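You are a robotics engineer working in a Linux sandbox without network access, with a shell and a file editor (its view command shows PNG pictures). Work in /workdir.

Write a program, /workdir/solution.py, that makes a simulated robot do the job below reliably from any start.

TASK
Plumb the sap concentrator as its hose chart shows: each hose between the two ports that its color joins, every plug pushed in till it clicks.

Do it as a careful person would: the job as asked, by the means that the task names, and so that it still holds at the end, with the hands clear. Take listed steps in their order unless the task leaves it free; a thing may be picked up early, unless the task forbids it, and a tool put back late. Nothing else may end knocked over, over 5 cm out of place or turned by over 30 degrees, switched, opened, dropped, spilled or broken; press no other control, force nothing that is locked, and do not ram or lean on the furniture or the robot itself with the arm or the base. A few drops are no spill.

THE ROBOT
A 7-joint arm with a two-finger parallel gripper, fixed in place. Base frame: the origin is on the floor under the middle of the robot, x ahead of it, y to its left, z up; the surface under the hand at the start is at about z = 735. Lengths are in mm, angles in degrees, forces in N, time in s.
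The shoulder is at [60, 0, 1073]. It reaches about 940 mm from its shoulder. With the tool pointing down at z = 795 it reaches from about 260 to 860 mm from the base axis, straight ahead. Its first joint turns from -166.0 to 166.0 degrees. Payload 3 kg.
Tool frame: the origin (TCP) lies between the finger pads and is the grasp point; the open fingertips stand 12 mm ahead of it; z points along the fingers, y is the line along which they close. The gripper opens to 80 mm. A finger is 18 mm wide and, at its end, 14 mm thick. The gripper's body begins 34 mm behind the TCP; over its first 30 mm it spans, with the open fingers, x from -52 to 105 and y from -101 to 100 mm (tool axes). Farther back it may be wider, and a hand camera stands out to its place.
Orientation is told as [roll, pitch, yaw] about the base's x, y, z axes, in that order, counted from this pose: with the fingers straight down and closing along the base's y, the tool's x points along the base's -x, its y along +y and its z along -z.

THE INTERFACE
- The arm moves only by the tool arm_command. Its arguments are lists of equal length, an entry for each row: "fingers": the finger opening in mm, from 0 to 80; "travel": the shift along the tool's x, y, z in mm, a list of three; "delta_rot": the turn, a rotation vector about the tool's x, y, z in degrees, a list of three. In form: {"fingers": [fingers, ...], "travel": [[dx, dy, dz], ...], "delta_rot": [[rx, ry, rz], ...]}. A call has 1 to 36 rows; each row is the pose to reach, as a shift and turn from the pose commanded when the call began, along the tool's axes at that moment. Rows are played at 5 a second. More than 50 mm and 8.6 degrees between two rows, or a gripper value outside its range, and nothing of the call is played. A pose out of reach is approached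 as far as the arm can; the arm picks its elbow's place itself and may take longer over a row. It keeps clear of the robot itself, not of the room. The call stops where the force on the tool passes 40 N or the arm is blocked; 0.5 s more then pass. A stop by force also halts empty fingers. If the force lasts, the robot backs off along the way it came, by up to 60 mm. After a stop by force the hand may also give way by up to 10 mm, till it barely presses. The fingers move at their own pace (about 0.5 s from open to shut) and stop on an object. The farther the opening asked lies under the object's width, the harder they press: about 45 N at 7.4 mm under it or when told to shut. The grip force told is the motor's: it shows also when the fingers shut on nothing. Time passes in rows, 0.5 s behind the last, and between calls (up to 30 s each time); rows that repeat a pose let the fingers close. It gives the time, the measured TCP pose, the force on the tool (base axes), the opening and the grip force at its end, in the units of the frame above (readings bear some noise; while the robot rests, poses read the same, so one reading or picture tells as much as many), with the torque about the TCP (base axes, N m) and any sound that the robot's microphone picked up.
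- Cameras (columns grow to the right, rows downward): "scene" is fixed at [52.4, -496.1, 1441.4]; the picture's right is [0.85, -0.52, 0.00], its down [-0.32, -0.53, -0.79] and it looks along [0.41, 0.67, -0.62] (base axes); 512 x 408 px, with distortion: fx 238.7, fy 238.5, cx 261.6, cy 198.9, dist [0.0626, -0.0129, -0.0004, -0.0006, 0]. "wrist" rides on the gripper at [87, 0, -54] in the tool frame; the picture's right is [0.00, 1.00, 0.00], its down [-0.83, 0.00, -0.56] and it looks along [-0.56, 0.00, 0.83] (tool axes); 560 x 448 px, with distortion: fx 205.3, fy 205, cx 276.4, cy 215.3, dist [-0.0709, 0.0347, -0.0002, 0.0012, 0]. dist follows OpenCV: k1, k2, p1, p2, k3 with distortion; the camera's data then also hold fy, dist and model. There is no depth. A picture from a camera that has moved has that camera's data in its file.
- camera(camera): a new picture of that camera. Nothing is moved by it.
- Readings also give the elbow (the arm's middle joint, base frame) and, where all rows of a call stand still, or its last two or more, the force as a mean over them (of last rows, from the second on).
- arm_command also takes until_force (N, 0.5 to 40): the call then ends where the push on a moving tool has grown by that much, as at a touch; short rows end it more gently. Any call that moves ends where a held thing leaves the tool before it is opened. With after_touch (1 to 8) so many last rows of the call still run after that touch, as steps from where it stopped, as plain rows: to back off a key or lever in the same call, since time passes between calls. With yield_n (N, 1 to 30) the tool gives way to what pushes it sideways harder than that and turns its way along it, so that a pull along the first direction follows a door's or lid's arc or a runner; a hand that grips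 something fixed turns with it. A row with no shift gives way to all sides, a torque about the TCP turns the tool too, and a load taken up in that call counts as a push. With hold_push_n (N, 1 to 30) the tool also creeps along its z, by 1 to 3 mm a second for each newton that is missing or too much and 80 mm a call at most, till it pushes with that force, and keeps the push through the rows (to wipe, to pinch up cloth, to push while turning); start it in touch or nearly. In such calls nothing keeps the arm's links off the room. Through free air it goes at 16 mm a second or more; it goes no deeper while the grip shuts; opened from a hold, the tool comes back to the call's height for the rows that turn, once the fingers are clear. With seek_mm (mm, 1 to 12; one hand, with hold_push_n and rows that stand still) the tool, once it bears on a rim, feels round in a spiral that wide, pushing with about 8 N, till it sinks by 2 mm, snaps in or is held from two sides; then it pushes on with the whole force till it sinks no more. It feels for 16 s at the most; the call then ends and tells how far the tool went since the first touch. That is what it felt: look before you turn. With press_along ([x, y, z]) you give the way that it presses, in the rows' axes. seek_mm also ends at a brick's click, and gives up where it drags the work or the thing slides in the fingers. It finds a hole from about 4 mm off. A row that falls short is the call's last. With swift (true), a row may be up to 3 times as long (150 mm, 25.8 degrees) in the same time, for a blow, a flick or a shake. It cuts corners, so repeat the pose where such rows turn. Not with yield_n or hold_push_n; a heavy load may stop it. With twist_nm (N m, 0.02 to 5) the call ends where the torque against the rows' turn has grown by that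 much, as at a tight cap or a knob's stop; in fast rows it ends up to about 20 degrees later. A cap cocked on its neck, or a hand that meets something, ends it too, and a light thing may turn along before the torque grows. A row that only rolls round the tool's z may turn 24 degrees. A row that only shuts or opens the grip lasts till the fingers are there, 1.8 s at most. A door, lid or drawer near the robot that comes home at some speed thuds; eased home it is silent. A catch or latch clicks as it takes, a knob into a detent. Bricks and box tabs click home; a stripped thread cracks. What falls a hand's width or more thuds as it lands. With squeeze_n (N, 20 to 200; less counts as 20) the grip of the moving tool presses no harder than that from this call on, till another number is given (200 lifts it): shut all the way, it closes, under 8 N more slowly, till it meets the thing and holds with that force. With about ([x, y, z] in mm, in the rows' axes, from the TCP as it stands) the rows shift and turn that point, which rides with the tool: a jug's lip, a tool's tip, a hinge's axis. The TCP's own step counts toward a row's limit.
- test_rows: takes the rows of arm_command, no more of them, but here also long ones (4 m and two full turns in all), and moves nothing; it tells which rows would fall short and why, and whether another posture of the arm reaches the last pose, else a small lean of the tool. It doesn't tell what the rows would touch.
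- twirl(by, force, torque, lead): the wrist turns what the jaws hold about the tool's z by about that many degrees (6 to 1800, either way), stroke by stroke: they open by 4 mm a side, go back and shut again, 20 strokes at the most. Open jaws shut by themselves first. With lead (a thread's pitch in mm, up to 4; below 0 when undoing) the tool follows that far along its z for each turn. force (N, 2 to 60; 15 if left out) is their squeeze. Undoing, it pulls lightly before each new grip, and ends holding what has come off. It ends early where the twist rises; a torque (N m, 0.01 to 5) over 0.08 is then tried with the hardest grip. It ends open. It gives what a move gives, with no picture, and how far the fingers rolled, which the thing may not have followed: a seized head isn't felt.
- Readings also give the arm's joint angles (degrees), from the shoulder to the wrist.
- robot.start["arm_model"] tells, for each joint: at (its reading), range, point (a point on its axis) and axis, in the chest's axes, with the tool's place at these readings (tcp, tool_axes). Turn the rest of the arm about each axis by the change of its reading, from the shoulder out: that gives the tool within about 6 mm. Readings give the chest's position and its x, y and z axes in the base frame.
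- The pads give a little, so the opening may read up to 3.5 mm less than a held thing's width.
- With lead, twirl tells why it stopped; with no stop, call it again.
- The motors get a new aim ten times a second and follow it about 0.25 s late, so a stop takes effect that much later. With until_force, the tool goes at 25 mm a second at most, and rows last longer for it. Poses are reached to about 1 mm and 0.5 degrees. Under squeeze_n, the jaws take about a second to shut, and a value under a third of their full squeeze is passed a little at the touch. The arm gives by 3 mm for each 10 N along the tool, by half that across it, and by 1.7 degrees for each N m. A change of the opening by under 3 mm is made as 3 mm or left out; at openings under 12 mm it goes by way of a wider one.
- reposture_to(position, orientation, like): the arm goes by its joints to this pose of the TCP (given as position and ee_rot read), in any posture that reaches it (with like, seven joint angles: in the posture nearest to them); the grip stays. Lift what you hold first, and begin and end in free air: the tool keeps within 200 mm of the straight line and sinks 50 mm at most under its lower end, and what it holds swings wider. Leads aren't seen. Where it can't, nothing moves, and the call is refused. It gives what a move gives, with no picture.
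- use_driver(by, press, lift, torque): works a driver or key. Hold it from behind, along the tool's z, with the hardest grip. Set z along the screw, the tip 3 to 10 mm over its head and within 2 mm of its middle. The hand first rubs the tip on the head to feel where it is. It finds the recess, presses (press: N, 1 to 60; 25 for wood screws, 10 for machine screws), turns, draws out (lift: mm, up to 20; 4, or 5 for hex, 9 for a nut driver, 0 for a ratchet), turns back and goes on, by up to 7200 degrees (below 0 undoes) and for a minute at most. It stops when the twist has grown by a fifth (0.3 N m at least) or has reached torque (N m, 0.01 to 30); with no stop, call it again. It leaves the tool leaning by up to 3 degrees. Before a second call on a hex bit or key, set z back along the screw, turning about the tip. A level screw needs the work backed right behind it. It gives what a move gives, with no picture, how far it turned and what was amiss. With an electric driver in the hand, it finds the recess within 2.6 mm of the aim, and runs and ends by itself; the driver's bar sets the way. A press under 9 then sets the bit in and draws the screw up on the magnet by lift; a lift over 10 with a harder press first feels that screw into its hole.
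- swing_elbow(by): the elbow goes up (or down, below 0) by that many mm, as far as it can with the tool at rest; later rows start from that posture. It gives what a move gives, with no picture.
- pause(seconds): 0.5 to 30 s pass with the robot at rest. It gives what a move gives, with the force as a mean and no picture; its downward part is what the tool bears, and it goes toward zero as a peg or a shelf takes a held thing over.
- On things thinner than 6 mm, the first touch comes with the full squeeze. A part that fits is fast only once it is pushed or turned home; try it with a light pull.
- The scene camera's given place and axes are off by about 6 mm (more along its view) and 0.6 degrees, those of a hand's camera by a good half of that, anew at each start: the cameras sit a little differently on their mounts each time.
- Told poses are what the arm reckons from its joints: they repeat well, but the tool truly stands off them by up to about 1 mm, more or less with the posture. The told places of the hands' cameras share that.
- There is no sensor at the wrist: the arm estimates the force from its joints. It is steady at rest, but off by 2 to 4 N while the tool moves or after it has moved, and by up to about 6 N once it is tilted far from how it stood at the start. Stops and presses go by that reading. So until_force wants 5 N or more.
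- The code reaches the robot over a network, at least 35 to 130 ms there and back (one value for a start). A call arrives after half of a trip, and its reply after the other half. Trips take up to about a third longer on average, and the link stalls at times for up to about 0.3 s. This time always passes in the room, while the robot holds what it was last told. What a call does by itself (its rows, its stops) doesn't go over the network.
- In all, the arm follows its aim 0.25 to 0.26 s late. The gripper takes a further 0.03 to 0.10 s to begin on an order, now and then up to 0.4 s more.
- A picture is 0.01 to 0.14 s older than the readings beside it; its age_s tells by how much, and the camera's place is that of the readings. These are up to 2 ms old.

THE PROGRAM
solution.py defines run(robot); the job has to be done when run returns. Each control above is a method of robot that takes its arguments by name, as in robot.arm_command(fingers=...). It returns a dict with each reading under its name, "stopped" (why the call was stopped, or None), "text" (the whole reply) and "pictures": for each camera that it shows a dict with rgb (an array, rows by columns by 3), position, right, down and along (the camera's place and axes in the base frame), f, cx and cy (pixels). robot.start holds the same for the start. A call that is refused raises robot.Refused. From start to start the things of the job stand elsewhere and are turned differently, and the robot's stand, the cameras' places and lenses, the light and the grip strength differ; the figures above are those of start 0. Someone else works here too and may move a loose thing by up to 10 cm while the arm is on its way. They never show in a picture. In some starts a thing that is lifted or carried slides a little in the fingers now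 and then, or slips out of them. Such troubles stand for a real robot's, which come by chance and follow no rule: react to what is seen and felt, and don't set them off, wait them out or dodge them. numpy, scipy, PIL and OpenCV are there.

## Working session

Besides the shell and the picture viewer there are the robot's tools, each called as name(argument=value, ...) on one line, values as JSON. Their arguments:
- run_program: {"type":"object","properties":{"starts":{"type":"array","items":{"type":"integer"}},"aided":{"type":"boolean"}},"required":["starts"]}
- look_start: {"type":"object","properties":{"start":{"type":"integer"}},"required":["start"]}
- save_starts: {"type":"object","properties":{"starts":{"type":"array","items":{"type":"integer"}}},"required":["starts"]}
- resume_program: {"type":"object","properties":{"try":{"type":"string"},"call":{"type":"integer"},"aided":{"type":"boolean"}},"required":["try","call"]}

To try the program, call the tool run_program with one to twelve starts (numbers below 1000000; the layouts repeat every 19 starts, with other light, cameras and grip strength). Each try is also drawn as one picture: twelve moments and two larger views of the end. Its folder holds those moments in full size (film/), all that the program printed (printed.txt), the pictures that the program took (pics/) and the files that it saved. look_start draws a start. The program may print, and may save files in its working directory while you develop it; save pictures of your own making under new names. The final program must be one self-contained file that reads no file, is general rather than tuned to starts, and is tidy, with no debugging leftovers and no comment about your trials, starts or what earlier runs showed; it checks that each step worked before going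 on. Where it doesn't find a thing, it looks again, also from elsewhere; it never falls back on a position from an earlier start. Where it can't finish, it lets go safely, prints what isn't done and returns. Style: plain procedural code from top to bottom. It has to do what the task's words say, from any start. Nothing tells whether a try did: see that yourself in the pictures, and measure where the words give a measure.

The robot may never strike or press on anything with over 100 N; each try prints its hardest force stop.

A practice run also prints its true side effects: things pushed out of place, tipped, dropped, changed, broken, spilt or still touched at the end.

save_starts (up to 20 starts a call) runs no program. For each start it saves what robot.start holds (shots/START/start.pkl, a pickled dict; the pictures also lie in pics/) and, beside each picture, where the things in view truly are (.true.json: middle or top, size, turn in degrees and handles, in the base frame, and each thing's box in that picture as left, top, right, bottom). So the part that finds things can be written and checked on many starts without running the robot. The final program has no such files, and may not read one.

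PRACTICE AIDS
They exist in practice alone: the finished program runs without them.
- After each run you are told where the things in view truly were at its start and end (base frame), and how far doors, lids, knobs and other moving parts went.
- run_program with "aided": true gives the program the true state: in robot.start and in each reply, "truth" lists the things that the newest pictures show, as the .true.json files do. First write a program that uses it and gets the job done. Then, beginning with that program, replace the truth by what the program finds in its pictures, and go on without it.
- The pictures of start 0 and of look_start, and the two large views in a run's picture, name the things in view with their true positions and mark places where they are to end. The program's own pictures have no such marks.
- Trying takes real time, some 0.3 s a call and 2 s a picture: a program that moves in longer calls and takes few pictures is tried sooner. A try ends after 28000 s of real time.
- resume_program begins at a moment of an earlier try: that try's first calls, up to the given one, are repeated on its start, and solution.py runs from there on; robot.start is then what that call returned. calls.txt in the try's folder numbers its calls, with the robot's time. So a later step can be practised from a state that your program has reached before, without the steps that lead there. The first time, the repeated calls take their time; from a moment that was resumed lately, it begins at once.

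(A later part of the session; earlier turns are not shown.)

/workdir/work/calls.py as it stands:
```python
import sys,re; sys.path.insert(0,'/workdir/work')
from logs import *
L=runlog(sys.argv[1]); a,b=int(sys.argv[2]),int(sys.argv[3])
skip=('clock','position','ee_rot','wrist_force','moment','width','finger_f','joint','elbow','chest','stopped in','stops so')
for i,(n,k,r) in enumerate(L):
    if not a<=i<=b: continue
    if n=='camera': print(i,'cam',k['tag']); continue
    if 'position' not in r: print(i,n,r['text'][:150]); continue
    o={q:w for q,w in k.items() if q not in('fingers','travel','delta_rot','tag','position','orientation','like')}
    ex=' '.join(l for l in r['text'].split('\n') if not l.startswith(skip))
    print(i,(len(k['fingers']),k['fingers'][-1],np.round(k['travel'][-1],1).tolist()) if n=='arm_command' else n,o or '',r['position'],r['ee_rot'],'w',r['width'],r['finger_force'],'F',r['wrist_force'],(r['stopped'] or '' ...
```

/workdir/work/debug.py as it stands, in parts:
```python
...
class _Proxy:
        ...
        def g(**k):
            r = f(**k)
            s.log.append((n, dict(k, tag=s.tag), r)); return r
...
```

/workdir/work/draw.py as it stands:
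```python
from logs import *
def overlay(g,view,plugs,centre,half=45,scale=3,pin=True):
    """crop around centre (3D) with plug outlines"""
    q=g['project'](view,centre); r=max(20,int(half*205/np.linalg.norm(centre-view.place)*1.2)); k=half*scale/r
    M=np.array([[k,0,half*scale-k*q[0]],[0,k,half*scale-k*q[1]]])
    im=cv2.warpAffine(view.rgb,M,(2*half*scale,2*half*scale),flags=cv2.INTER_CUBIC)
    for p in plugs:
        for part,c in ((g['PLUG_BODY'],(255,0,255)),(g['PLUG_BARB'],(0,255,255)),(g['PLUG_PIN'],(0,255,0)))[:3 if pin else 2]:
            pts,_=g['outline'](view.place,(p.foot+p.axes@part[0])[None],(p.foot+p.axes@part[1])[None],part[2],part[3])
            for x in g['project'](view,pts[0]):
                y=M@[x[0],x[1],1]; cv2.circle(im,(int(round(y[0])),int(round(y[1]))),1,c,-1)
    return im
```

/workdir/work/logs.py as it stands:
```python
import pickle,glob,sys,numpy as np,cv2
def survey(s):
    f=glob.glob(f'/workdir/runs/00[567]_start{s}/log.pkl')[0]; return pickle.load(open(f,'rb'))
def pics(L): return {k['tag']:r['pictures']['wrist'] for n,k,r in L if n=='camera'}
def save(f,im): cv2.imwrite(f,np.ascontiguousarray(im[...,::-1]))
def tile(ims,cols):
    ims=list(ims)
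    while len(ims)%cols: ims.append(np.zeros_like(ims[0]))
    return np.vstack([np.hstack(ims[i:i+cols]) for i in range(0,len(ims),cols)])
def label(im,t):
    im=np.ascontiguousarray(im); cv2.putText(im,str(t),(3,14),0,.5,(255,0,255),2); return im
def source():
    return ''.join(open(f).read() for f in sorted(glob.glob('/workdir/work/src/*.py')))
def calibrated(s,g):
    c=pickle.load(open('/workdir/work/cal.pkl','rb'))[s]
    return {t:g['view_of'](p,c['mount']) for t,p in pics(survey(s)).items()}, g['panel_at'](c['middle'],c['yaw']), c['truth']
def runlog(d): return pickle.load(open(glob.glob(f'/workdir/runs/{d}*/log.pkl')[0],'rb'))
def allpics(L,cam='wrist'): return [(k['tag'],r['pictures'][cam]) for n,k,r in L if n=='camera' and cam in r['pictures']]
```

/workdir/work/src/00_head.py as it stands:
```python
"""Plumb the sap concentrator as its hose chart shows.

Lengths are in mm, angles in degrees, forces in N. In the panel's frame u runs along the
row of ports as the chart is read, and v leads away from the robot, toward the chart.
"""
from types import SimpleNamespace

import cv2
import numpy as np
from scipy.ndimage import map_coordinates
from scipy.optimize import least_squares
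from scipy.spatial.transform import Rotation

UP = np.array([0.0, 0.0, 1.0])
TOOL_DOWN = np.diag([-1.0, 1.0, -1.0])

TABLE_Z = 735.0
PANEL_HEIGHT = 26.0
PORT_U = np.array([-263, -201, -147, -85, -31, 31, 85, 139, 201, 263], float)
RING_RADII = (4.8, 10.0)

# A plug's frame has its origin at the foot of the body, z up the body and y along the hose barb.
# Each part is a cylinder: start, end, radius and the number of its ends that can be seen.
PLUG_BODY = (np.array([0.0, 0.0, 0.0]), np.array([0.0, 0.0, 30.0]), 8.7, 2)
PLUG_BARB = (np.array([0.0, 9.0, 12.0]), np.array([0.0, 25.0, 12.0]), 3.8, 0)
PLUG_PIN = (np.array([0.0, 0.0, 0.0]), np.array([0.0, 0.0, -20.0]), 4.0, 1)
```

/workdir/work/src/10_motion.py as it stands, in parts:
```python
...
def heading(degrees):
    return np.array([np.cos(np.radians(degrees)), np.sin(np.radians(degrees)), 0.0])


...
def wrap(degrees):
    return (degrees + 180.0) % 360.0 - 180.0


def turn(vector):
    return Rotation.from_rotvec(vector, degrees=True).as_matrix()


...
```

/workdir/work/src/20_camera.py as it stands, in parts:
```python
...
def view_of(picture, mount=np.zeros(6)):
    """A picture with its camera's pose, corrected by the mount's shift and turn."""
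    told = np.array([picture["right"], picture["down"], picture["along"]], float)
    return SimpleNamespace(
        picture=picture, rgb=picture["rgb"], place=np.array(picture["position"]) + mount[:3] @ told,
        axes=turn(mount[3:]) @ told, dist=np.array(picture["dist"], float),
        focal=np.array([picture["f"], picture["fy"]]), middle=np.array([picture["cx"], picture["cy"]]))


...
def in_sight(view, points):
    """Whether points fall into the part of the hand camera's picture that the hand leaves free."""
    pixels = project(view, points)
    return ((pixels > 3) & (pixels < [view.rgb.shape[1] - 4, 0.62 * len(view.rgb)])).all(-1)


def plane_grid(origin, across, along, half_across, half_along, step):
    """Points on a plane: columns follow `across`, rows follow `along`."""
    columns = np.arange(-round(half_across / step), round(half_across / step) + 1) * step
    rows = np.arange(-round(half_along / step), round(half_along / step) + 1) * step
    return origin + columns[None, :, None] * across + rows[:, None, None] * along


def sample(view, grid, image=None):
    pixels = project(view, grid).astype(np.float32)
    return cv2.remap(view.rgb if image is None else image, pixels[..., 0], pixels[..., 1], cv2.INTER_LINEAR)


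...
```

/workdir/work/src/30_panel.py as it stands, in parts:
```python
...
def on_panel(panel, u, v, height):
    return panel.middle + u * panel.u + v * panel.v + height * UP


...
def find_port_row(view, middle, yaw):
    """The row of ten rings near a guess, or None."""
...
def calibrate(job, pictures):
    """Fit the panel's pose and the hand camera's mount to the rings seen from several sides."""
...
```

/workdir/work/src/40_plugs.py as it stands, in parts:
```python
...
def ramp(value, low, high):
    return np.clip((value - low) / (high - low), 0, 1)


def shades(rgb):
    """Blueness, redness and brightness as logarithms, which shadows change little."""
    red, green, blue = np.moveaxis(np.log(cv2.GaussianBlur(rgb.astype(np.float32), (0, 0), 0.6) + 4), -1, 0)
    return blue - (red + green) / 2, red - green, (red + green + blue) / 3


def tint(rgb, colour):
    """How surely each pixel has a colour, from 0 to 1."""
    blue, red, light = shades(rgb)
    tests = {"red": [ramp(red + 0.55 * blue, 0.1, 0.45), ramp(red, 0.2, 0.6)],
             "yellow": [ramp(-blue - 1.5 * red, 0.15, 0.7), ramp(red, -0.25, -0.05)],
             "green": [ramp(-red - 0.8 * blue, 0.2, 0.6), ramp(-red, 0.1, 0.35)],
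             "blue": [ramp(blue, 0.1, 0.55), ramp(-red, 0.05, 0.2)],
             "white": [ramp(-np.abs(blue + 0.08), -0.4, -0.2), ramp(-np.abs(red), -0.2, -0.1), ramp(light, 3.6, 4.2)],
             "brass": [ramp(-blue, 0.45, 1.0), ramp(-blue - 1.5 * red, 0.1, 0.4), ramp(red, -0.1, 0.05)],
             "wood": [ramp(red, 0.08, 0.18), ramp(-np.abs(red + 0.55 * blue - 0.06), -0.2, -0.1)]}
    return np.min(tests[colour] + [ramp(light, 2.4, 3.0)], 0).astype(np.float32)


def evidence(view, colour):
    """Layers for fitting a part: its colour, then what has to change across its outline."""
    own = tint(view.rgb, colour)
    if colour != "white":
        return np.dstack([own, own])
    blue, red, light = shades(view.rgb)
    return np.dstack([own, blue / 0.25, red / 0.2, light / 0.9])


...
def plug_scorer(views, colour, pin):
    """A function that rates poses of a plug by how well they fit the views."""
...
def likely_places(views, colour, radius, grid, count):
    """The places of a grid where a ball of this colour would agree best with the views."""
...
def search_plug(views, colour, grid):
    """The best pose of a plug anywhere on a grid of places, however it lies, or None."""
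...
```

View /workdir/work/g.png

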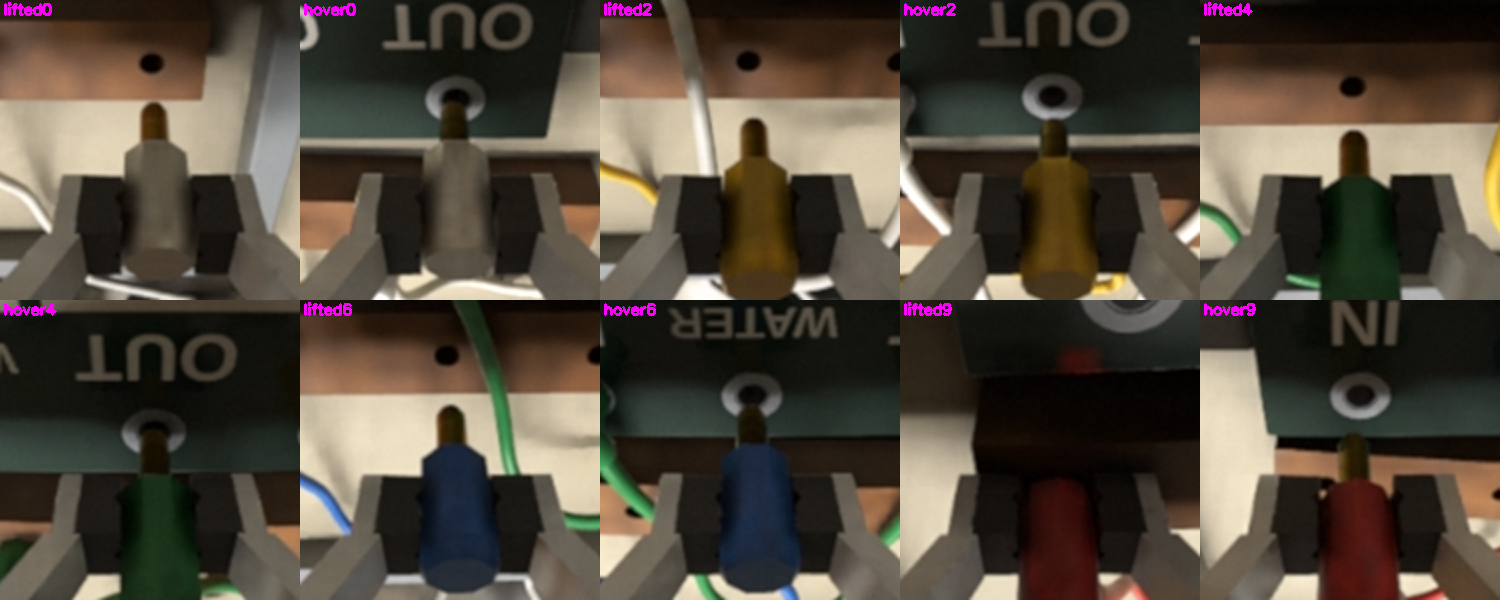

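```bash
cd /workdir; python3 work/calls.py 008 18 50 | cut -c1-330; python3 - <<'E'
import sys; sys.path.insert(0,'work')
from logs import *
L=runlog('008')
for n,k,r in L:
    if 'seek_mm' in k: print(r['text']); print(r.keys()); break
E
```

```text
18 (10, 32.0, [-101.3, 306.9, 146.2])  [264.5, 611.7, 828.7] [-0.1, 0.3, 43.9] w 32.2 0.0 F [0.7, -1.2, 0.5]  
19 cam above0
20 (4, 32.0, [0.0, -0.0, 45.0]) {'until_force': 12} [264.8, 611.5, 784.4] [-0.1, 0.3, 43.9] w 32.2 0.1 F [0.5, -0.1, -1.1]  
21 (4, 0.0, [0.0, 0.0, 0.0])  [265.1, 611.3, 783.9] [0.0, 0.3, 43.9] w 16.6 45.4 F [-1.1, -0.4, -0.7]  mean force: [-0.18, -0.24, -0.47]
22 (4, 0.0, [0.0, 0.0, -45.0])  [264.8, 611.6, 828.8] [-0.1, 0.3, 43.9] w 16.6 45.3 F [0.6, -0.6, -1.1]  
23 cam lifted0
24 (6, 0.0, [74.4, -45.3, -0.0])  [242.9, 527.2, 829.6] [-0.3, 0.5, 45.0] w 16.6 45.4 F [0.5, -0.9, 0.8]  
25 (3, 0.0, [0.0, 0.0, 21.0])  [242.7, 527.6, 808.8] [-0.3, 0.5, 45.0] w 16.6 44.8 F [-0.6, 1.1, 1.3]  
26 cam hover0
27 (2, 0.0, [0, 0, 0]) {'hold_push_n': 30, 'seek_mm': 4} [241.7, 527.8, 784.0] [-0.3, -0.3, 44.9] w 16.6 44.8 F [0.7, -0.4, -0.7] stopped in row 2: it sank and bears again, or is held from two sides;  mean force: [-0.94, -1.91, 14.14] the tool went since the first touch: [-0.6, -0.1, -13.8] heard: snap
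28 (3, 32.0, [0.0, 0.0, 0.0])  [242.2, 528.5, 784.0] [-0.4, -0.3, 44.9] w 31.6 0.1 F [-0.6, -0.4, -0.8]  mean force: [-0.18, -0.57, -0.52]
29 (4, 32.0, [-0.7, -0.6, -46.6])  [242.8, 528.5, 830.6] [0.0, 0.2, 44.9] w 31.6 0.0 F [-0.4, -1.2, -1.1]  
30 (3, 32.0, [-73.8, -28.0, -0.0])  [314.6, 560.9, 829.5] [-0.1, 0.3, 42.2] w 31.6 0.0 F [-0.2, -0.5, 0.2]  
31 cam above1
32 (4, 32.0, [-0.0, 0.0, 45.0]) {'until_force': 12} [314.3, 560.9, 784.9] [-0.1, 0.2, 42.2] w 31.6 0.0 F [1.2, -0.8, 0.8]  
33 (4, 0.0, [0.0, 0.0, 0.0])  [314.4, 560.8, 784.8] [-0.1, 0.2, 42.2] w 17.6 45.2 F [0.6, -1.4, 0.4]  mean force: [0.68, -1.25, 0.45]
34 (4, 0.0, [0.0, -0.0, -45.0])  [314.4, 560.9, 830.4] [-0.1, 0.2, 42.2] w 17.6 45.4 F [0.4, -3.0, -0.1]  
35 cam lifted1
36 (7, 0.0, [69.0, -91.8, -0.0])  [324.6, 446.6, 830.1] [0.1, 0.4, 45.1] w 17.6 44.6 F [0.6, -0.3, -1.3]  
37 (3, 0.0, [-0.0, 0.0, 21.0])  [324.8, 446.5, 809.2] [0.1, 0.3, 45.2] w 17.6 45.3 F [-0.2, -2.0, -0.6]  
38 cam hover1
39 (15, 0.0, [0, 0, 0]) {'hold_push_n': 30, 'yield_n': 2} [325.1, 446.9, 784.9] [0.4, 0.8, 45.2] w 17.6 45.1 F [0.2, -4.0, 29.5]  mean force: [-0.53, -4.01, 20.36] heard: snap
40 (3, 32.0, [0.0, 0.0, 0.0])  [325.1, 446.9, 784.9] [0.4, 0.8, 45.3] w 31.6 0.2 F [1.2, -1.9, 0.0]  mean force: [1.35, -1.93, 0.22]
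41 (4, 32.0, [1.1, 0.3, -45.7])  [323.2, 443.7, 816.8] [-0.1, 0.7, 44.7] w 31.6 0.2 F [0.0, -1.4, -0.9]  
42 (3, 32.0, [-72.3, 31.3, -0.0])  [351.9, 516.9, 816.4] [-0.1, 0.8, 43.9] w 31.6 0.0 F [0.8, -1.4, 0.1]  
43 cam above2
44 (4, 32.0, [0.0, -0.0, 45.0]) {'until_force': 12} [352.0, 516.6, 779.7] [-0.2, 0.8, 43.8] w 31.6 0.3 F [-0.9, -4.0, 3.6] stopped in row 3: the force on the tool changed by as much as was aske 
45 (4, 0.0, [0.0, 0.0, 0.0])  [352.2, 516.5, 780.1] [-0.3, 0.8, 43.9] w 16.6 44.6 F [1.5, -4.2, 4.7]  mean force: [1.04, -4.07, 4.52]
46 (5, 0.0, [-2.8, 1.0, -51.0])  [353.9, 519.7, 830.3] [-0.2, 0.9, 43.9] w 16.6 44.6 F [0.6, -1.5, -2.6]  
47 cam lifted2
48 (5, 0.0, [72.8, 21.2, 0.9])  [286.7, 485.0, 830.3] [0.0, -0.1, 44.7] w 16.6 44.8 F [0.1, -2.2, 0.3]  
49 (3, 0.0, [-0.0, -0.0, 21.0])  [286.7, 485.2, 808.6] [0.0, -0.1, 44.7] w 16.6 45.1 F [0.0, -0.5, 0.9]  
50 cam hover2
clock: 37.3
position: [241.7, 527.8, 784.0]
ee_rot: [-0.3, -0.3, 44.9]
wrist_force: [0.7, -0.4, -0.7]
mean force: [-0.94, -1.91, 14.14]
moment: [0.19, -0.07, -0.03]
width: 16.6
finger_force: 44.8
joint angles: [58.0, 31.3, 11.9, 123.9, -15.2, 26.0, 36.9]
elbow: [169.2, 206.9, 1301.1]
joints allow a turn about the tool's z of: [130.0, -280.0]
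the tool went since the first touch: [-0.6, -0.1, -13.8]
chest position: [-0.0, 0.1, 1073.1]
chest axes: [[1.0, 0.0, 0.0], [0.0, 1.0, -0.0001], [0.0, 0.0001, 1.0]]
heard: snap
stopped in row 2: it sank and bears again, or is held from two sides; the commanded pose is now the measured one
dict_keys(['stopped', 'text', 'clock', 'position', 'ee_rot', 'wrist_force', 'mean force', 'moment', 'width', 'finger_force', 'joint angles', 'elbow', "joints allow a turn about the tool's z of", 'the tool went since the first touch', 'chest position', 'chest axes', 'heard', 'stopped in row 2', 'truth', 'pictures'])
```

```bash
cd /workdir; python3 - <<'E'
p='/workdir/work/src/00_head.py'; s=open(p).read()
s=s.replace('''RING_RADII = (4.8, 10.0)
''','''RING_RADII = (4.8, 10.0)
CHART_ROW = (460.0, 210.0)
CHART_LEAN = 15.0
COLOURS = ("white", "yellow", "green", "blue", "red")
REST_SIZE = (624.0, 36.0)
SLOT_U = np.array([-292, -220, -164, -92, -36, 36, 92, 164, 220, 292], float)
''')
open(p,'w').write(s)
E
cat > work/src/50_survey.py <<'E'

# ---------------------------------------------------------------- the chart and the hose rest

def read_chart(view, panel):
    """The two ports of each colour, from the dots on the chart's dark band, or None."""
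    step = 2.0
    upward = np.cos(np.radians(CHART_LEAN)) * UP + np.sin(np.radians(CHART_LEAN)) * panel.v
    grid = plane_grid(on_panel(panel, 0, *CHART_ROW), panel.u, upward, 340, 60, step)
    light = sample(view, grid, shades(view.rgb)[2])
    bright = ramp(light - np.percentile(light, 85), -0.7, -0.15)
    dots = np.array([sample(view, grid, tint(view.rgb, colour)) * (bright if colour == "white" else 1)
                     for colour in COLOURS] + [bright], np.float32)
    dots = np.array([cv2.GaussianBlur(layer, (0, 0), 1.5) for layer in dots])
    beside = (np.roll(dots[-1], 11, 1) + np.roll(dots[-1], -11, 1)) / 2
    best = (-np.inf, None)
    for scale in np.arange(0.84, 1.04, 0.01):
        shifts = np.rint(scale * PORT_U / step).astype(int)
        row = np.array([np.roll(dots[:-1] - beside, -shift, 2) for shift in shifts])
        score = np.sort(row, 0)[-2:].sum((0, 1)) + row.max(1).sum(0)
        if score.max() > best[0]:
            best = (score.max(), row[(..., *np.unravel_index(score.argmax(), score.shape))])
    wiring = {colour: np.flatnonzero(best[1].argmax(1) == k).tolist() for k, colour in enumerate(COLOURS)}
    return wiring if all(len(ports) == 2 for ports in wiring.values()) and best[1].max(1).min() > 0 else None


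def find_rest(views, panel):
    """The wooden bar that holds the plugs, or None."""
    step = 2.0
    length, width = np.rint(np.array(REST_SIZE) / step).astype(int)
    bar = np.pad(np.ones((width + 2, length), np.float32), 10)
    middle = on_panel(panel, 0, 70, -PANEL_HEIGHT / 2)
    grid = plane_grid(middle, panel.u, panel.v, 500, 240, step)
    seen = np.array([in_sight(view, grid) for view in views])
    redness = np.array([sample(view, grid, shades(view.rgb)[1]) for view in views])
    redness = np.where(redness > 0.55, 0.15, np.clip(redness, 0, 0.35))
    redness = ((redness * seen).sum(0) / np.maximum(seen.sum(0), 1)).astype(np.float32)
    centre = np.array(redness.shape[::-1]) // 2
    best = (0.0, None, None)
    for skew in np.arange(-30, 30.1, 0.5):
        turned = cv2.warpAffine(redness, cv2.getRotationMatrix2D(centre.tolist(), skew, 1), redness.shape[::-1])
        _, score, _, corner = cv2.minMaxLoc(cv2.matchTemplate(turned, bar, cv2.TM_CCOEFF_NORMED))
        if score > best[0]:
            best = (score, step * (corner + (np.array(bar.shape[::-1]) - 1) / 2 - centre), panel.yaw + skew)
    score, offset, yaw = best
    if score < 0.5:
        return None
    u, v = heading(yaw), heading(yaw + 90)
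    middle = middle + offset[0] * u + offset[1] * v + PANEL_HEIGHT / 2 * UP
    return SimpleNamespace(middle=middle, yaw=yaw, u=u, v=v, slots=middle + SLOT_U[:, None] * u, score=score)


def standing_colour(views, foot, yaw):
    """The colour of the plug that stands at a place, or None."""
    feet = plane_grid(foot, heading(0), heading(90), 4, 4, 2).reshape(-1, 3)
    axes = np.tile(turn(yaw * UP), (len(feet), 1, 1))
    near = sorted((view for view in views if in_sight(view, foot + 15 * UP)), key=lambda view: np.linalg.norm(view.place - foot))
    if not near:
        return None
    scores = {colour: plug_scorer(near[:2], colour, pin=False)(feet, axes, 2.5, barb=False).max() for colour in COLOURS}
    colour = max(scores, key=scores.get)
    return colour if scores[colour] > 0.17 else None, scores[colour]

E
python3 - <<'E'
p='/workdir/work/src/40_plugs.py'; s=open(p).read()
s=s.replace('''             "brass": [ramp(-blue, 0.45, 1.0), ramp(-blue - 1.5 * red, 0.1, 0.4), ramp(red, -0.1, 0.05)],
             "wood": [ramp(red, 0.08, 0.18), ramp(-np.abs(red + 0.55 * blue - 0.06), -0.2, -0.1)]}''','''             "brass": [ramp(-blue, 0.45, 1.0), ramp(-blue - 1.5 * red, 0.1, 0.4), ramp(red, -0.1, 0.05)]}''')
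s=s.replace('''    own = tint(view.rgb, colour)
    if colour != "white":
        return np.dstack([own, own])
    blue, red, light = shades(view.rgb)
    return np.dstack([own, blue / 0.25, red / 0.2, light / 0.9])
''','''    if colour not in view.layers:
        own = tint(view.rgb, colour)
        blue, red, light = shades(view.rgb)
        view.layers[colour] = np.dstack([own, blue / 0.25, red / 0.2, light / 0.9] if colour == "white" else [own, own])
    return view.layers[colour]
''')
open(p,'w').write(s)
p='/workdir/work/src/20_camera.py'; s=open(p).read()
s=s.replace('''picture=picture, rgb=picture["rgb"], place''','''picture=picture, rgb=picture["rgb"], layers={}, place''')
open(p,'w').write(s)
E
cat > work/a8.py <<'E'
import sys,time; sys.path.insert(0,'work')
from draw import *
exec(source())
for s in range(1,20):
    V,P,T=calibrated(s,globals())
    w=read_chart(V['chart'],P)
    vs=[V[t] for t in ('over','endA','endB','yawA','yawB','low0')]
    t0=time.time(); R=find_rest(vs,P); o=[t for t in T if t['name']=='hose rest'][0]; d=R.middle-o['centre']
    print(s,w and ''.join(str(k) for c in COLOURS for k in w[c]),round(R.score,2),np.round([d@P.u,d@P.v,wrap(R.yaw-o['yaw'])],1),' '.join('%s%.2f'%((c or '-')[0],x) for c,x in (standing_colour(vs,f,R.yaw) for f in R.slots)),round(time.time()-t0,1))
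L=runlog('008'); p=[p for t,p in allpics(L) if t=='chart'][0]
V,P,T=calibrated(19,globals()); print(read_chart(view_of(p),P))
E
python3 work/a8.py
```

```text
1 0213465879 0.8 [-2.8  1.9  0. ] -0.04 w0.41 y0.47 y0.52 g0.43 g0.50 b0.37 b0.27 r0.36 r0.32 1.3
2 0213465879 0.77 [ 0.4 -3.2 -0.5] w0.45 w0.39 y0.35 y0.50 g0.50 g0.49 b0.34 b0.28 r0.51 -0.02 0.9
3 0213465879 0.77 [ 0.7  0.3 -0.1] w0.50 w0.46 y0.50 y0.50 g0.50 g0.49 b0.37 b0.35 r0.49 r0.34 0.9
4 0213465879 0.77 [-12.3   0.1   0. ] w0.17 w0.29 -0.04 -0.04 -0.04 -0.05 -0.04 -0.12 -0.11 -0.09 1.0Traceback (most recent call last):
  File "/workdir/work/a8.py", line 9, in <module>
    print(s,w and ''.join(str(k) for c in COLOURS for k in w[c]),round(R.score,2),np.round([d@P.u,d@P.v,wrap(R.yaw-o['yaw'])],1),' '.join('%s%.2f'%((c or '-')[0],x) for c,x in (standing_colour(vs,f,R.yaw) for f in R.slots)),round(time.time()-t0,1))
                                                                                                                                 ~~~~~~~~^^^^^^^^^^^^^^^^^^^^^^^^^^^^^^^^^^^^^^^^^^^^^^^^^^^^^^^^^^^^^^^^^^^^^^^^^^^^^^^^^^^^^^
  File "/workdir/work/a8.py", line 9, in <genexpr>
    print(s,w and ''.join(str(k) for c in COLOURS for k in w[c]),round(R.score,2),np.round([d@P.u,d@P.v,wrap(R.yaw-o['yaw'])],1),' '.join('%s%.2f'%((c or '-')[0],x) for c,x in (standing_colour(vs,f,R.yaw) for f in R.slots)),round(time.time()-t0,1))
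                                                                                                                                                                         ^^^
TypeError: cannot unpack non-iterable NoneType object
```

```bash
cd /workdir; sed -i 's/for s in range(1,20):/for s in range(5,20):/; s/for c,x in (standing_colour(vs,f,R.yaw) for/for c,x in (standing_colour(vs,f,R.yaw) or (None,0) for/' work/a8.py; python3 work/a8.py
```

```text
5 0213465879 1.0 [171.1 181.7  -7.5] -0.00 -0.00 -0.15 -0.00 -0.00 -0.00 -0.00 -0.00 -0.00 -0.00 0.8
6 0213465879 0.8 [-0.6 -1.9  0. ] w0.46 w0.39 y0.48 y0.51 g0.48 g0.55 b0.36 b0.29 r0.50 r0.39 1.0
7 0213465879 0.8 [ 2.  -0.8  0.5] w0.47 w0.34 y0.46 y0.53 g0.47 g0.42 b0.24 b0.21 r0.35 r0.38 0.9
8 0213465879 0.8 [-0.9 -1.6  0. ] w0.42 w0.34 y0.53 y0.51 g0.47 g0.46 b0.25 b0.26 r0.36 r0.45 0.9
9 0213465879 0.78 [-0.9 -1.2 -0. ] w0.44 w0.49 y0.52 y0.55 g0.55 g0.54 b0.38 b0.38 r0.46 r0.46 0.9
10 0213465879 0.81 [-2.7 -1.2 -0.4] w0.39 w0.34 y0.44 y0.43 g0.42 g0.44 b0.22 -0.14 r0.31 r0.35 0.9
11 0213465879 0.77 [-0.1 -2.1  0. ] w0.39 w0.41 y0.53 y0.52 g0.45 g0.38 b0.18 -0.17 r0.42 r0.33 0.8
12 0213465879 0.83 [1.9 0.1 0.5] w0.42 w0.45 y0.50 y0.51 g0.52 g0.52 b0.34 b0.29 r0.34 r0.39 0.8
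13 0213465879 0.79 [-0.2  2.4  0.5] w0.51 w0.38 y0.51 y0.49 g0.53 g0.51 b0.39 b0.29 r0.41 r0.51 0.9
14 0213465879 0.83 [-0.2  0.9  0.1] -0.06 w0.44 y0.49 y0.49 g0.51 g0.56 b0.41 b0.32 r0.34 r0.42 0.9
15 0213465879 1.0 [ 92.  157.   -7.4] -0.00 -0.00 -0.00 -0.09 -0.00 -0.00 -0.00 -0.00 -0.00 -0.00 0.6
16 0213465879 0.8 [ 2.  -0.7 -0.6] w0.47 w0.39 y0.46 y0.50 g0.46 g0.43 b0.24 b0.22 r0.32 r0.35 1.0
17 0213465879 0.8 [ 0.7 -0.5 -0.5] w0.43 w0.31 y0.50 y0.51 g0.50 g0.50 b0.38 b0.34 r0.38 r0.41 0.8
18 0213465879 0.84 [ 2.4  2.  -0. ] w0.45 w0.37 y0.48 y0.50 g0.52 g0.56 b0.42 b0.36 r0.39 -0.05 1.0
19 0213465879 0.8 [-1.  -0.7  0. ] w0.47 w0.38 y0.50 y0.55 g0.47 g0.53 b0.32 b0.28 r0.31 r0.38 0.9
{'white': [0, 2], 'yellow': [1, 3], 'green': [4, 6], 'blue': [5, 8], 'red': [7, 9]}
```

```bash
cd /workdir; python3 - <<'E'
p='/workdir/work/src/40_plugs.py'; s=open(p).read()
s=s.replace('''"green": [ramp(-red - 0.8 * blue, 0.2, 0.6), ramp(-red, 0.1, 0.35)]''','''"green": [ramp(-red - 0.8 * blue, 0.18, 0.5), ramp(-red, 0.05, 0.3)]''')
s=s.replace('''"blue": [ramp(blue, 0.1, 0.55), ramp(-red, 0.05, 0.2)]''','''"blue": [ramp(blue, 0.03, 0.35), ramp(-red, 0.0, 0.15)]''')
s=s.replace('''"yellow": [ramp(-blue - 1.5 * red, 0.15, 0.7)''','''"yellow": [ramp(-blue - 1.5 * red, 0.15, 0.75)''')
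open(p,'w').write(s)
p='/workdir/work/src/50_survey.py'; s=open(p).read()
s=s.replace('''    bar = np.pad(np.ones((width + 2, length), np.float32), 10)
''','''    bar = np.pad(np.ones((width + 2, length), np.float32), 10)
    bar = bar / bar.sum() - (1 - bar) / (1 - bar).sum()
''').replace('cv2.TM_CCOEFF_NORMED','cv2.TM_CCORR').replace('score < 0.5','score < 0.08')
open(p,'w').write(s)
E
python3 work/a8.py;  python3 work/a5.py | tail -5
```

```text
5 0213465879 0.14 [-3.1  0.6  0. ] w0.50 w0.42 y0.45 y0.48 g0.54 g0.54 b0.54 b0.47 r0.39 -0.07 1.0
6 0213465879 0.16 [-4.6 -1.9  0. ] w0.46 w0.40 y0.49 y0.55 g0.50 g0.55 b0.44 b0.32 r0.48 r0.25 0.8
7 0213465879 0.15 [-0.  -0.8  0.5] w0.45 w0.35 y0.49 y0.51 g0.52 g0.46 b0.39 b0.32 r0.37 r0.42 0.8
8 0213465879 0.15 [-0.9 -1.6  0. ] w0.42 w0.34 y0.52 y0.50 g0.50 g0.51 b0.37 b0.37 r0.36 r0.45 0.8
9 0213465879 0.16 [-0.9 -1.2 -0. ] w0.44 w0.49 y0.51 y0.55 g0.57 g0.57 b0.49 b0.47 r0.46 r0.46 0.8
10 0213465879 0.16 [-2.5 -1.  -0.9] w0.39 w0.33 y0.39 y0.40 g0.48 g0.51 b0.36 b0.27 r0.31 r0.34 0.8
11 0213465879 0.15 [-6.  -1.5  0. ] w0.30 w0.32 y0.49 y0.47 g0.56 g0.51 b0.29 b0.29 r0.39 r0.32 0.8
12 0213465879 0.16 [1.9 0.1 0.5] w0.42 w0.45 y0.49 y0.50 g0.55 g0.53 b0.44 b0.37 r0.34 r0.39 0.9
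13 0213465879 0.13 [-1.7  0.3 -0. ] w0.51 w0.38 y0.48 y0.47 g0.56 g0.55 b0.44 b0.39 r0.39 r0.53 0.8
14 0213465879 0.16 [-0.2  0.9  0.1] -0.06 w0.44 y0.49 y0.48 g0.53 g0.57 b0.44 b0.41 r0.34 r0.42 0.8
15 0213465879 0.13 [-0.5  0.2 -0.4] w0.44 w0.30 y0.51 y0.50 g0.54 g0.52 b0.54 b0.44 r0.39 r0.41 0.8
16 0213465879 0.15 [ 2.  -0.7 -0.6] w0.47 w0.39 y0.44 y0.46 g0.51 g0.50 b0.39 b0.34 r0.32 r0.35 0.7
17 0213465879 0.15 [ 0.7 -0.5 -0.5] w0.43 w0.31 y0.49 y0.50 g0.52 g0.52 b0.45 b0.43 r0.38 r0.41 0.7
18 0213465879 0.16 [ 2.4  2.  -0. ] w0.45 w0.37 y0.48 y0.49 g0.56 g0.57 b0.48 b0.41 r0.39 -0.05 0.8
19 0213465879 0.15 [-1.  -0.7  0. ] w0.47 w0.38 y0.50 y0.55 g0.52 g0.55 b0.43 b0.38 r0.31 r0.38 0.8
{'white': [0, 2], 'yellow': [1, 3], 'green': [4, 6], 'blue': [5, 8], 'red': [7, 9]}
white [  0.4   -0.46 -14.14   0.49] [ 0.96  0.91 39.37  0.08] [  2.22   2.36 138.25   0.67] 0.32
yellow [ 0.2  -0.49 -0.47  0.51] [1.02 0.76 1.83 0.07] [2.45 2.31 7.44 0.64] 0.34
green [ 0.19 -0.07 -0.09  0.5 ] [1.04 0.95 2.15 0.06] [2.65 1.93 7.42 0.63] 0.41
blue [-0.05  0.62 -0.6   0.47] [1.01 1.19 2.59 0.07] [2.43 2.98 7.24 0.63] 0.35
red [-0.15 -0.01 -0.44  0.53] [0.94 0.7  1.38 0.06] [2.06 1.57 4.26 0.64] 0.33
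```

```bash
cd /workdir; python3 - <<'E'
p='/workdir/work/src/50_survey.py'; s=open(p).read()
s=s.replace('plane_grid(foot, heading(0), heading(90), 4, 4, 2)','plane_grid(foot, heading(yaw), heading(yaw + 90), 6, 4, 2)')
s=s.replace("return colour if scores[colour] > 0.17 else None, scores[colour]","return colour if scores[colour] > 0.2 else None")
open(p,'w').write(s)
E
cat > work/a9.py <<'E'
import sys,time; sys.path.insert(0,'work')
from draw import *
exec(source())
for s in range(1,20):
    if s==4: continue
    V,P,T=calibrated(s,globals())
    tags=('over','endB','yawB','low0','yawA','endA')
    job=SimpleNamespace(mount=np.zeros(6),panel=find_port_row(view_of(V['over'].picture),P.middle+[10,-10,0],P.yaw+3))
    ok=calibrate(job,[V[t].picture for t in tags]); d=job.panel.middle-P.middle
    out=f'{s} {ok} {np.round([d@P.u,d@P.v,d[2],job.panel.yaw-P.yaw],2)}'
    for o in [t for t in T if 'plug' in t['name'] and t['tilt']>30]:
        col=o['name'].split()[0]; c=np.array(o['centre']); vs=[V[t] for t in tags]
        grid=np.vstack([plane_grid(on_panel(P,0,20,h),P.u,P.v,490,210,3.0) for h in np.arange(-21,20,4)])
        t0=time.time()
        pl=likely_places(vs,'brass' if col=='white' else col,4 if col=='white' else 7,grid,400)
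        r=[i for i,p in enumerate(pl) if np.linalg.norm(p-c)<22]
        out+=f' {col} n={len(pl)} ranks {r} t={time.time()-t0:.1f}'
    print(out)
E
python3 work/a9.py
```

```text
1 True [ 0.15 -0.12 -1.55 -0.03] white n=400 ranks [47, 55, 81, 90, 94, 111, 162, 207, 247, 278, 348] t=6.8
2 True [ 0.44 -0.1   0.13 -0.04] red n=288 ranks [0, 1, 2, 3, 4, 5, 7, 9, 11, 13, 16, 17, 20, 21, 27, 31, 33, 34, 35, 36, 38, 42, 45, 56, 65, 68, 90, 108, 109, 120, 151, 182, 188, 201, 213, 234, 244, 260] t=4.5
3 True [-0.01 -0.1  -0.61 -0.01]
5 True [ 0.09  0.03 -1.04 -0.01] red n=338 ranks [0, 1, 2, 3, 5, 6, 10, 11, 17, 18, 25, 27, 28, 30, 34, 42, 62, 64, 67, 89, 93, 99, 110, 116, 129, 144, 149, 206, 230, 234, 279, 321] t=5.4
6 True [ 0.17  0.08  0.17 -0.01]
7 True [ 0.12 -0.12 -1.06 -0.03]
8 True [ 0.13  0.08  0.29 -0.04]
9 True [ 0.13  0.08  0.24 -0.03]
10 True [-0.01 -0.02 -0.22 -0.01]
11 True [ 0.    0.   -0.14 -0.  ]
12 True [0.01 0.08 0.33 0.  ]
13 True [ 0.05 -0.05 -0.28 -0.05]
14 True [ 0.2   0.02 -1.92 -0.  ] white n=400 ranks [73, 98, 101, 142, 179, 193, 323, 345] t=6.6
15 True [ 0.02  0.02 -0.04  0.02]
16 True [0.04 0.01 0.05 0.  ]
17 True [ 0.06 -0.02 -0.29 -0.01]
18 True [ 0.07 -0.02 -0.97 -0.01] red n=245 ranks [0, 1, 3, 4, 7, 8, 9, 11, 12, 18, 20, 23, 24, 29, 31, 41, 46, 53, 54, 56, 82, 88, 96, 97, 98, 110, 165, 167, 182, 184, 205, 240] t=4.2
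19 True [0.05 0.06 0.18 0.  ]
```

```bash
cd /workdir; cat > work/a10.py <<'E'
import sys,time; sys.path.insert(0,'work')
from draw import *
exec(source())
ims=[]
for s in (1,2,5,14,18):
    V,P,T=calibrated(s,globals())
    o=[t for t in T if 'plug' in t['name'] and t['tilt']>30][0]; col=o['name'].split()[0]
    vs=[V[f'lie{i}'] for i in range(3)]; c=np.array(o['centre']); 
    grid=np.vstack([plane_grid(np.r_[c[:2]+[8,-5],z],P.u,P.v,50,50,2.5) for z in np.arange(739,785,3)])
    p=search_plug(vs,col,grid)
    pts=(p.foot-np.outer([6,10,14],p.axes[:,2]))[None]
    for t in ('lie0','lie1','over','endA','endB','yawA','yawB'):
        v=V[t]
        if in_sight(v,pts[0,1]): 
            x=sample(v,pts,np.dstack(shades(v.rgb)))[0].mean(0); print(s,t,x.round(2),round(-x[1]/x[0],2),end=' | ')
            if t[:3]!='lie': ims.append(overlay(globals(),v,[],c,60,2))
    print()
save('work/g.png',tile(ims,6))
E
python3 work/a10.py
```

```text
1 lie0 [-1.74  0.4   3.45] 0.23 | 1 lie1 [-1.62  0.37  3.62] 0.23 | 1 over [-1.32  0.33  3.87] 0.25 | 1 endA [-1.61  0.4   3.54] 0.25 | 
2 lie0 [-1.14  0.34  4.24] 0.3 | 2 lie1 [-1.13  0.27  4.2 ] 0.24 | 2 over [-1.08  0.26  4.42] 0.24 | 2 endB [-0.94  0.24  4.6 ] 0.25 | 
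5 lie0 [-1.02  0.78  3.31] 0.77 | 5 lie1 [-1.53  0.33  3.3 ] 0.22 | 5 over [-0.36  0.05  4.93] 0.15 | 5 endB [-0.84  0.72  3.88] 0.85 | 5 yawB [-0.79  0.11  4.53] 0.14 | 
14 lie0 [-0.51  0.11  4.31] 0.21 | 14 lie1 [-1.25  0.24  4.  ] 0.19 | 14 over [-1.2   0.25  3.72] 0.21 | 14 endA [-0.9   0.18  4.21] 0.2 | 
18 lie0 [-1.23  0.29  4.08] 0.23 | 18 lie1 [-1.27  0.24  4.12] 0.18 | 18 over [-1.24  0.37  4.49] 0.3 | 18 endB [-1.07  0.27  4.47] 0.25 | 
```

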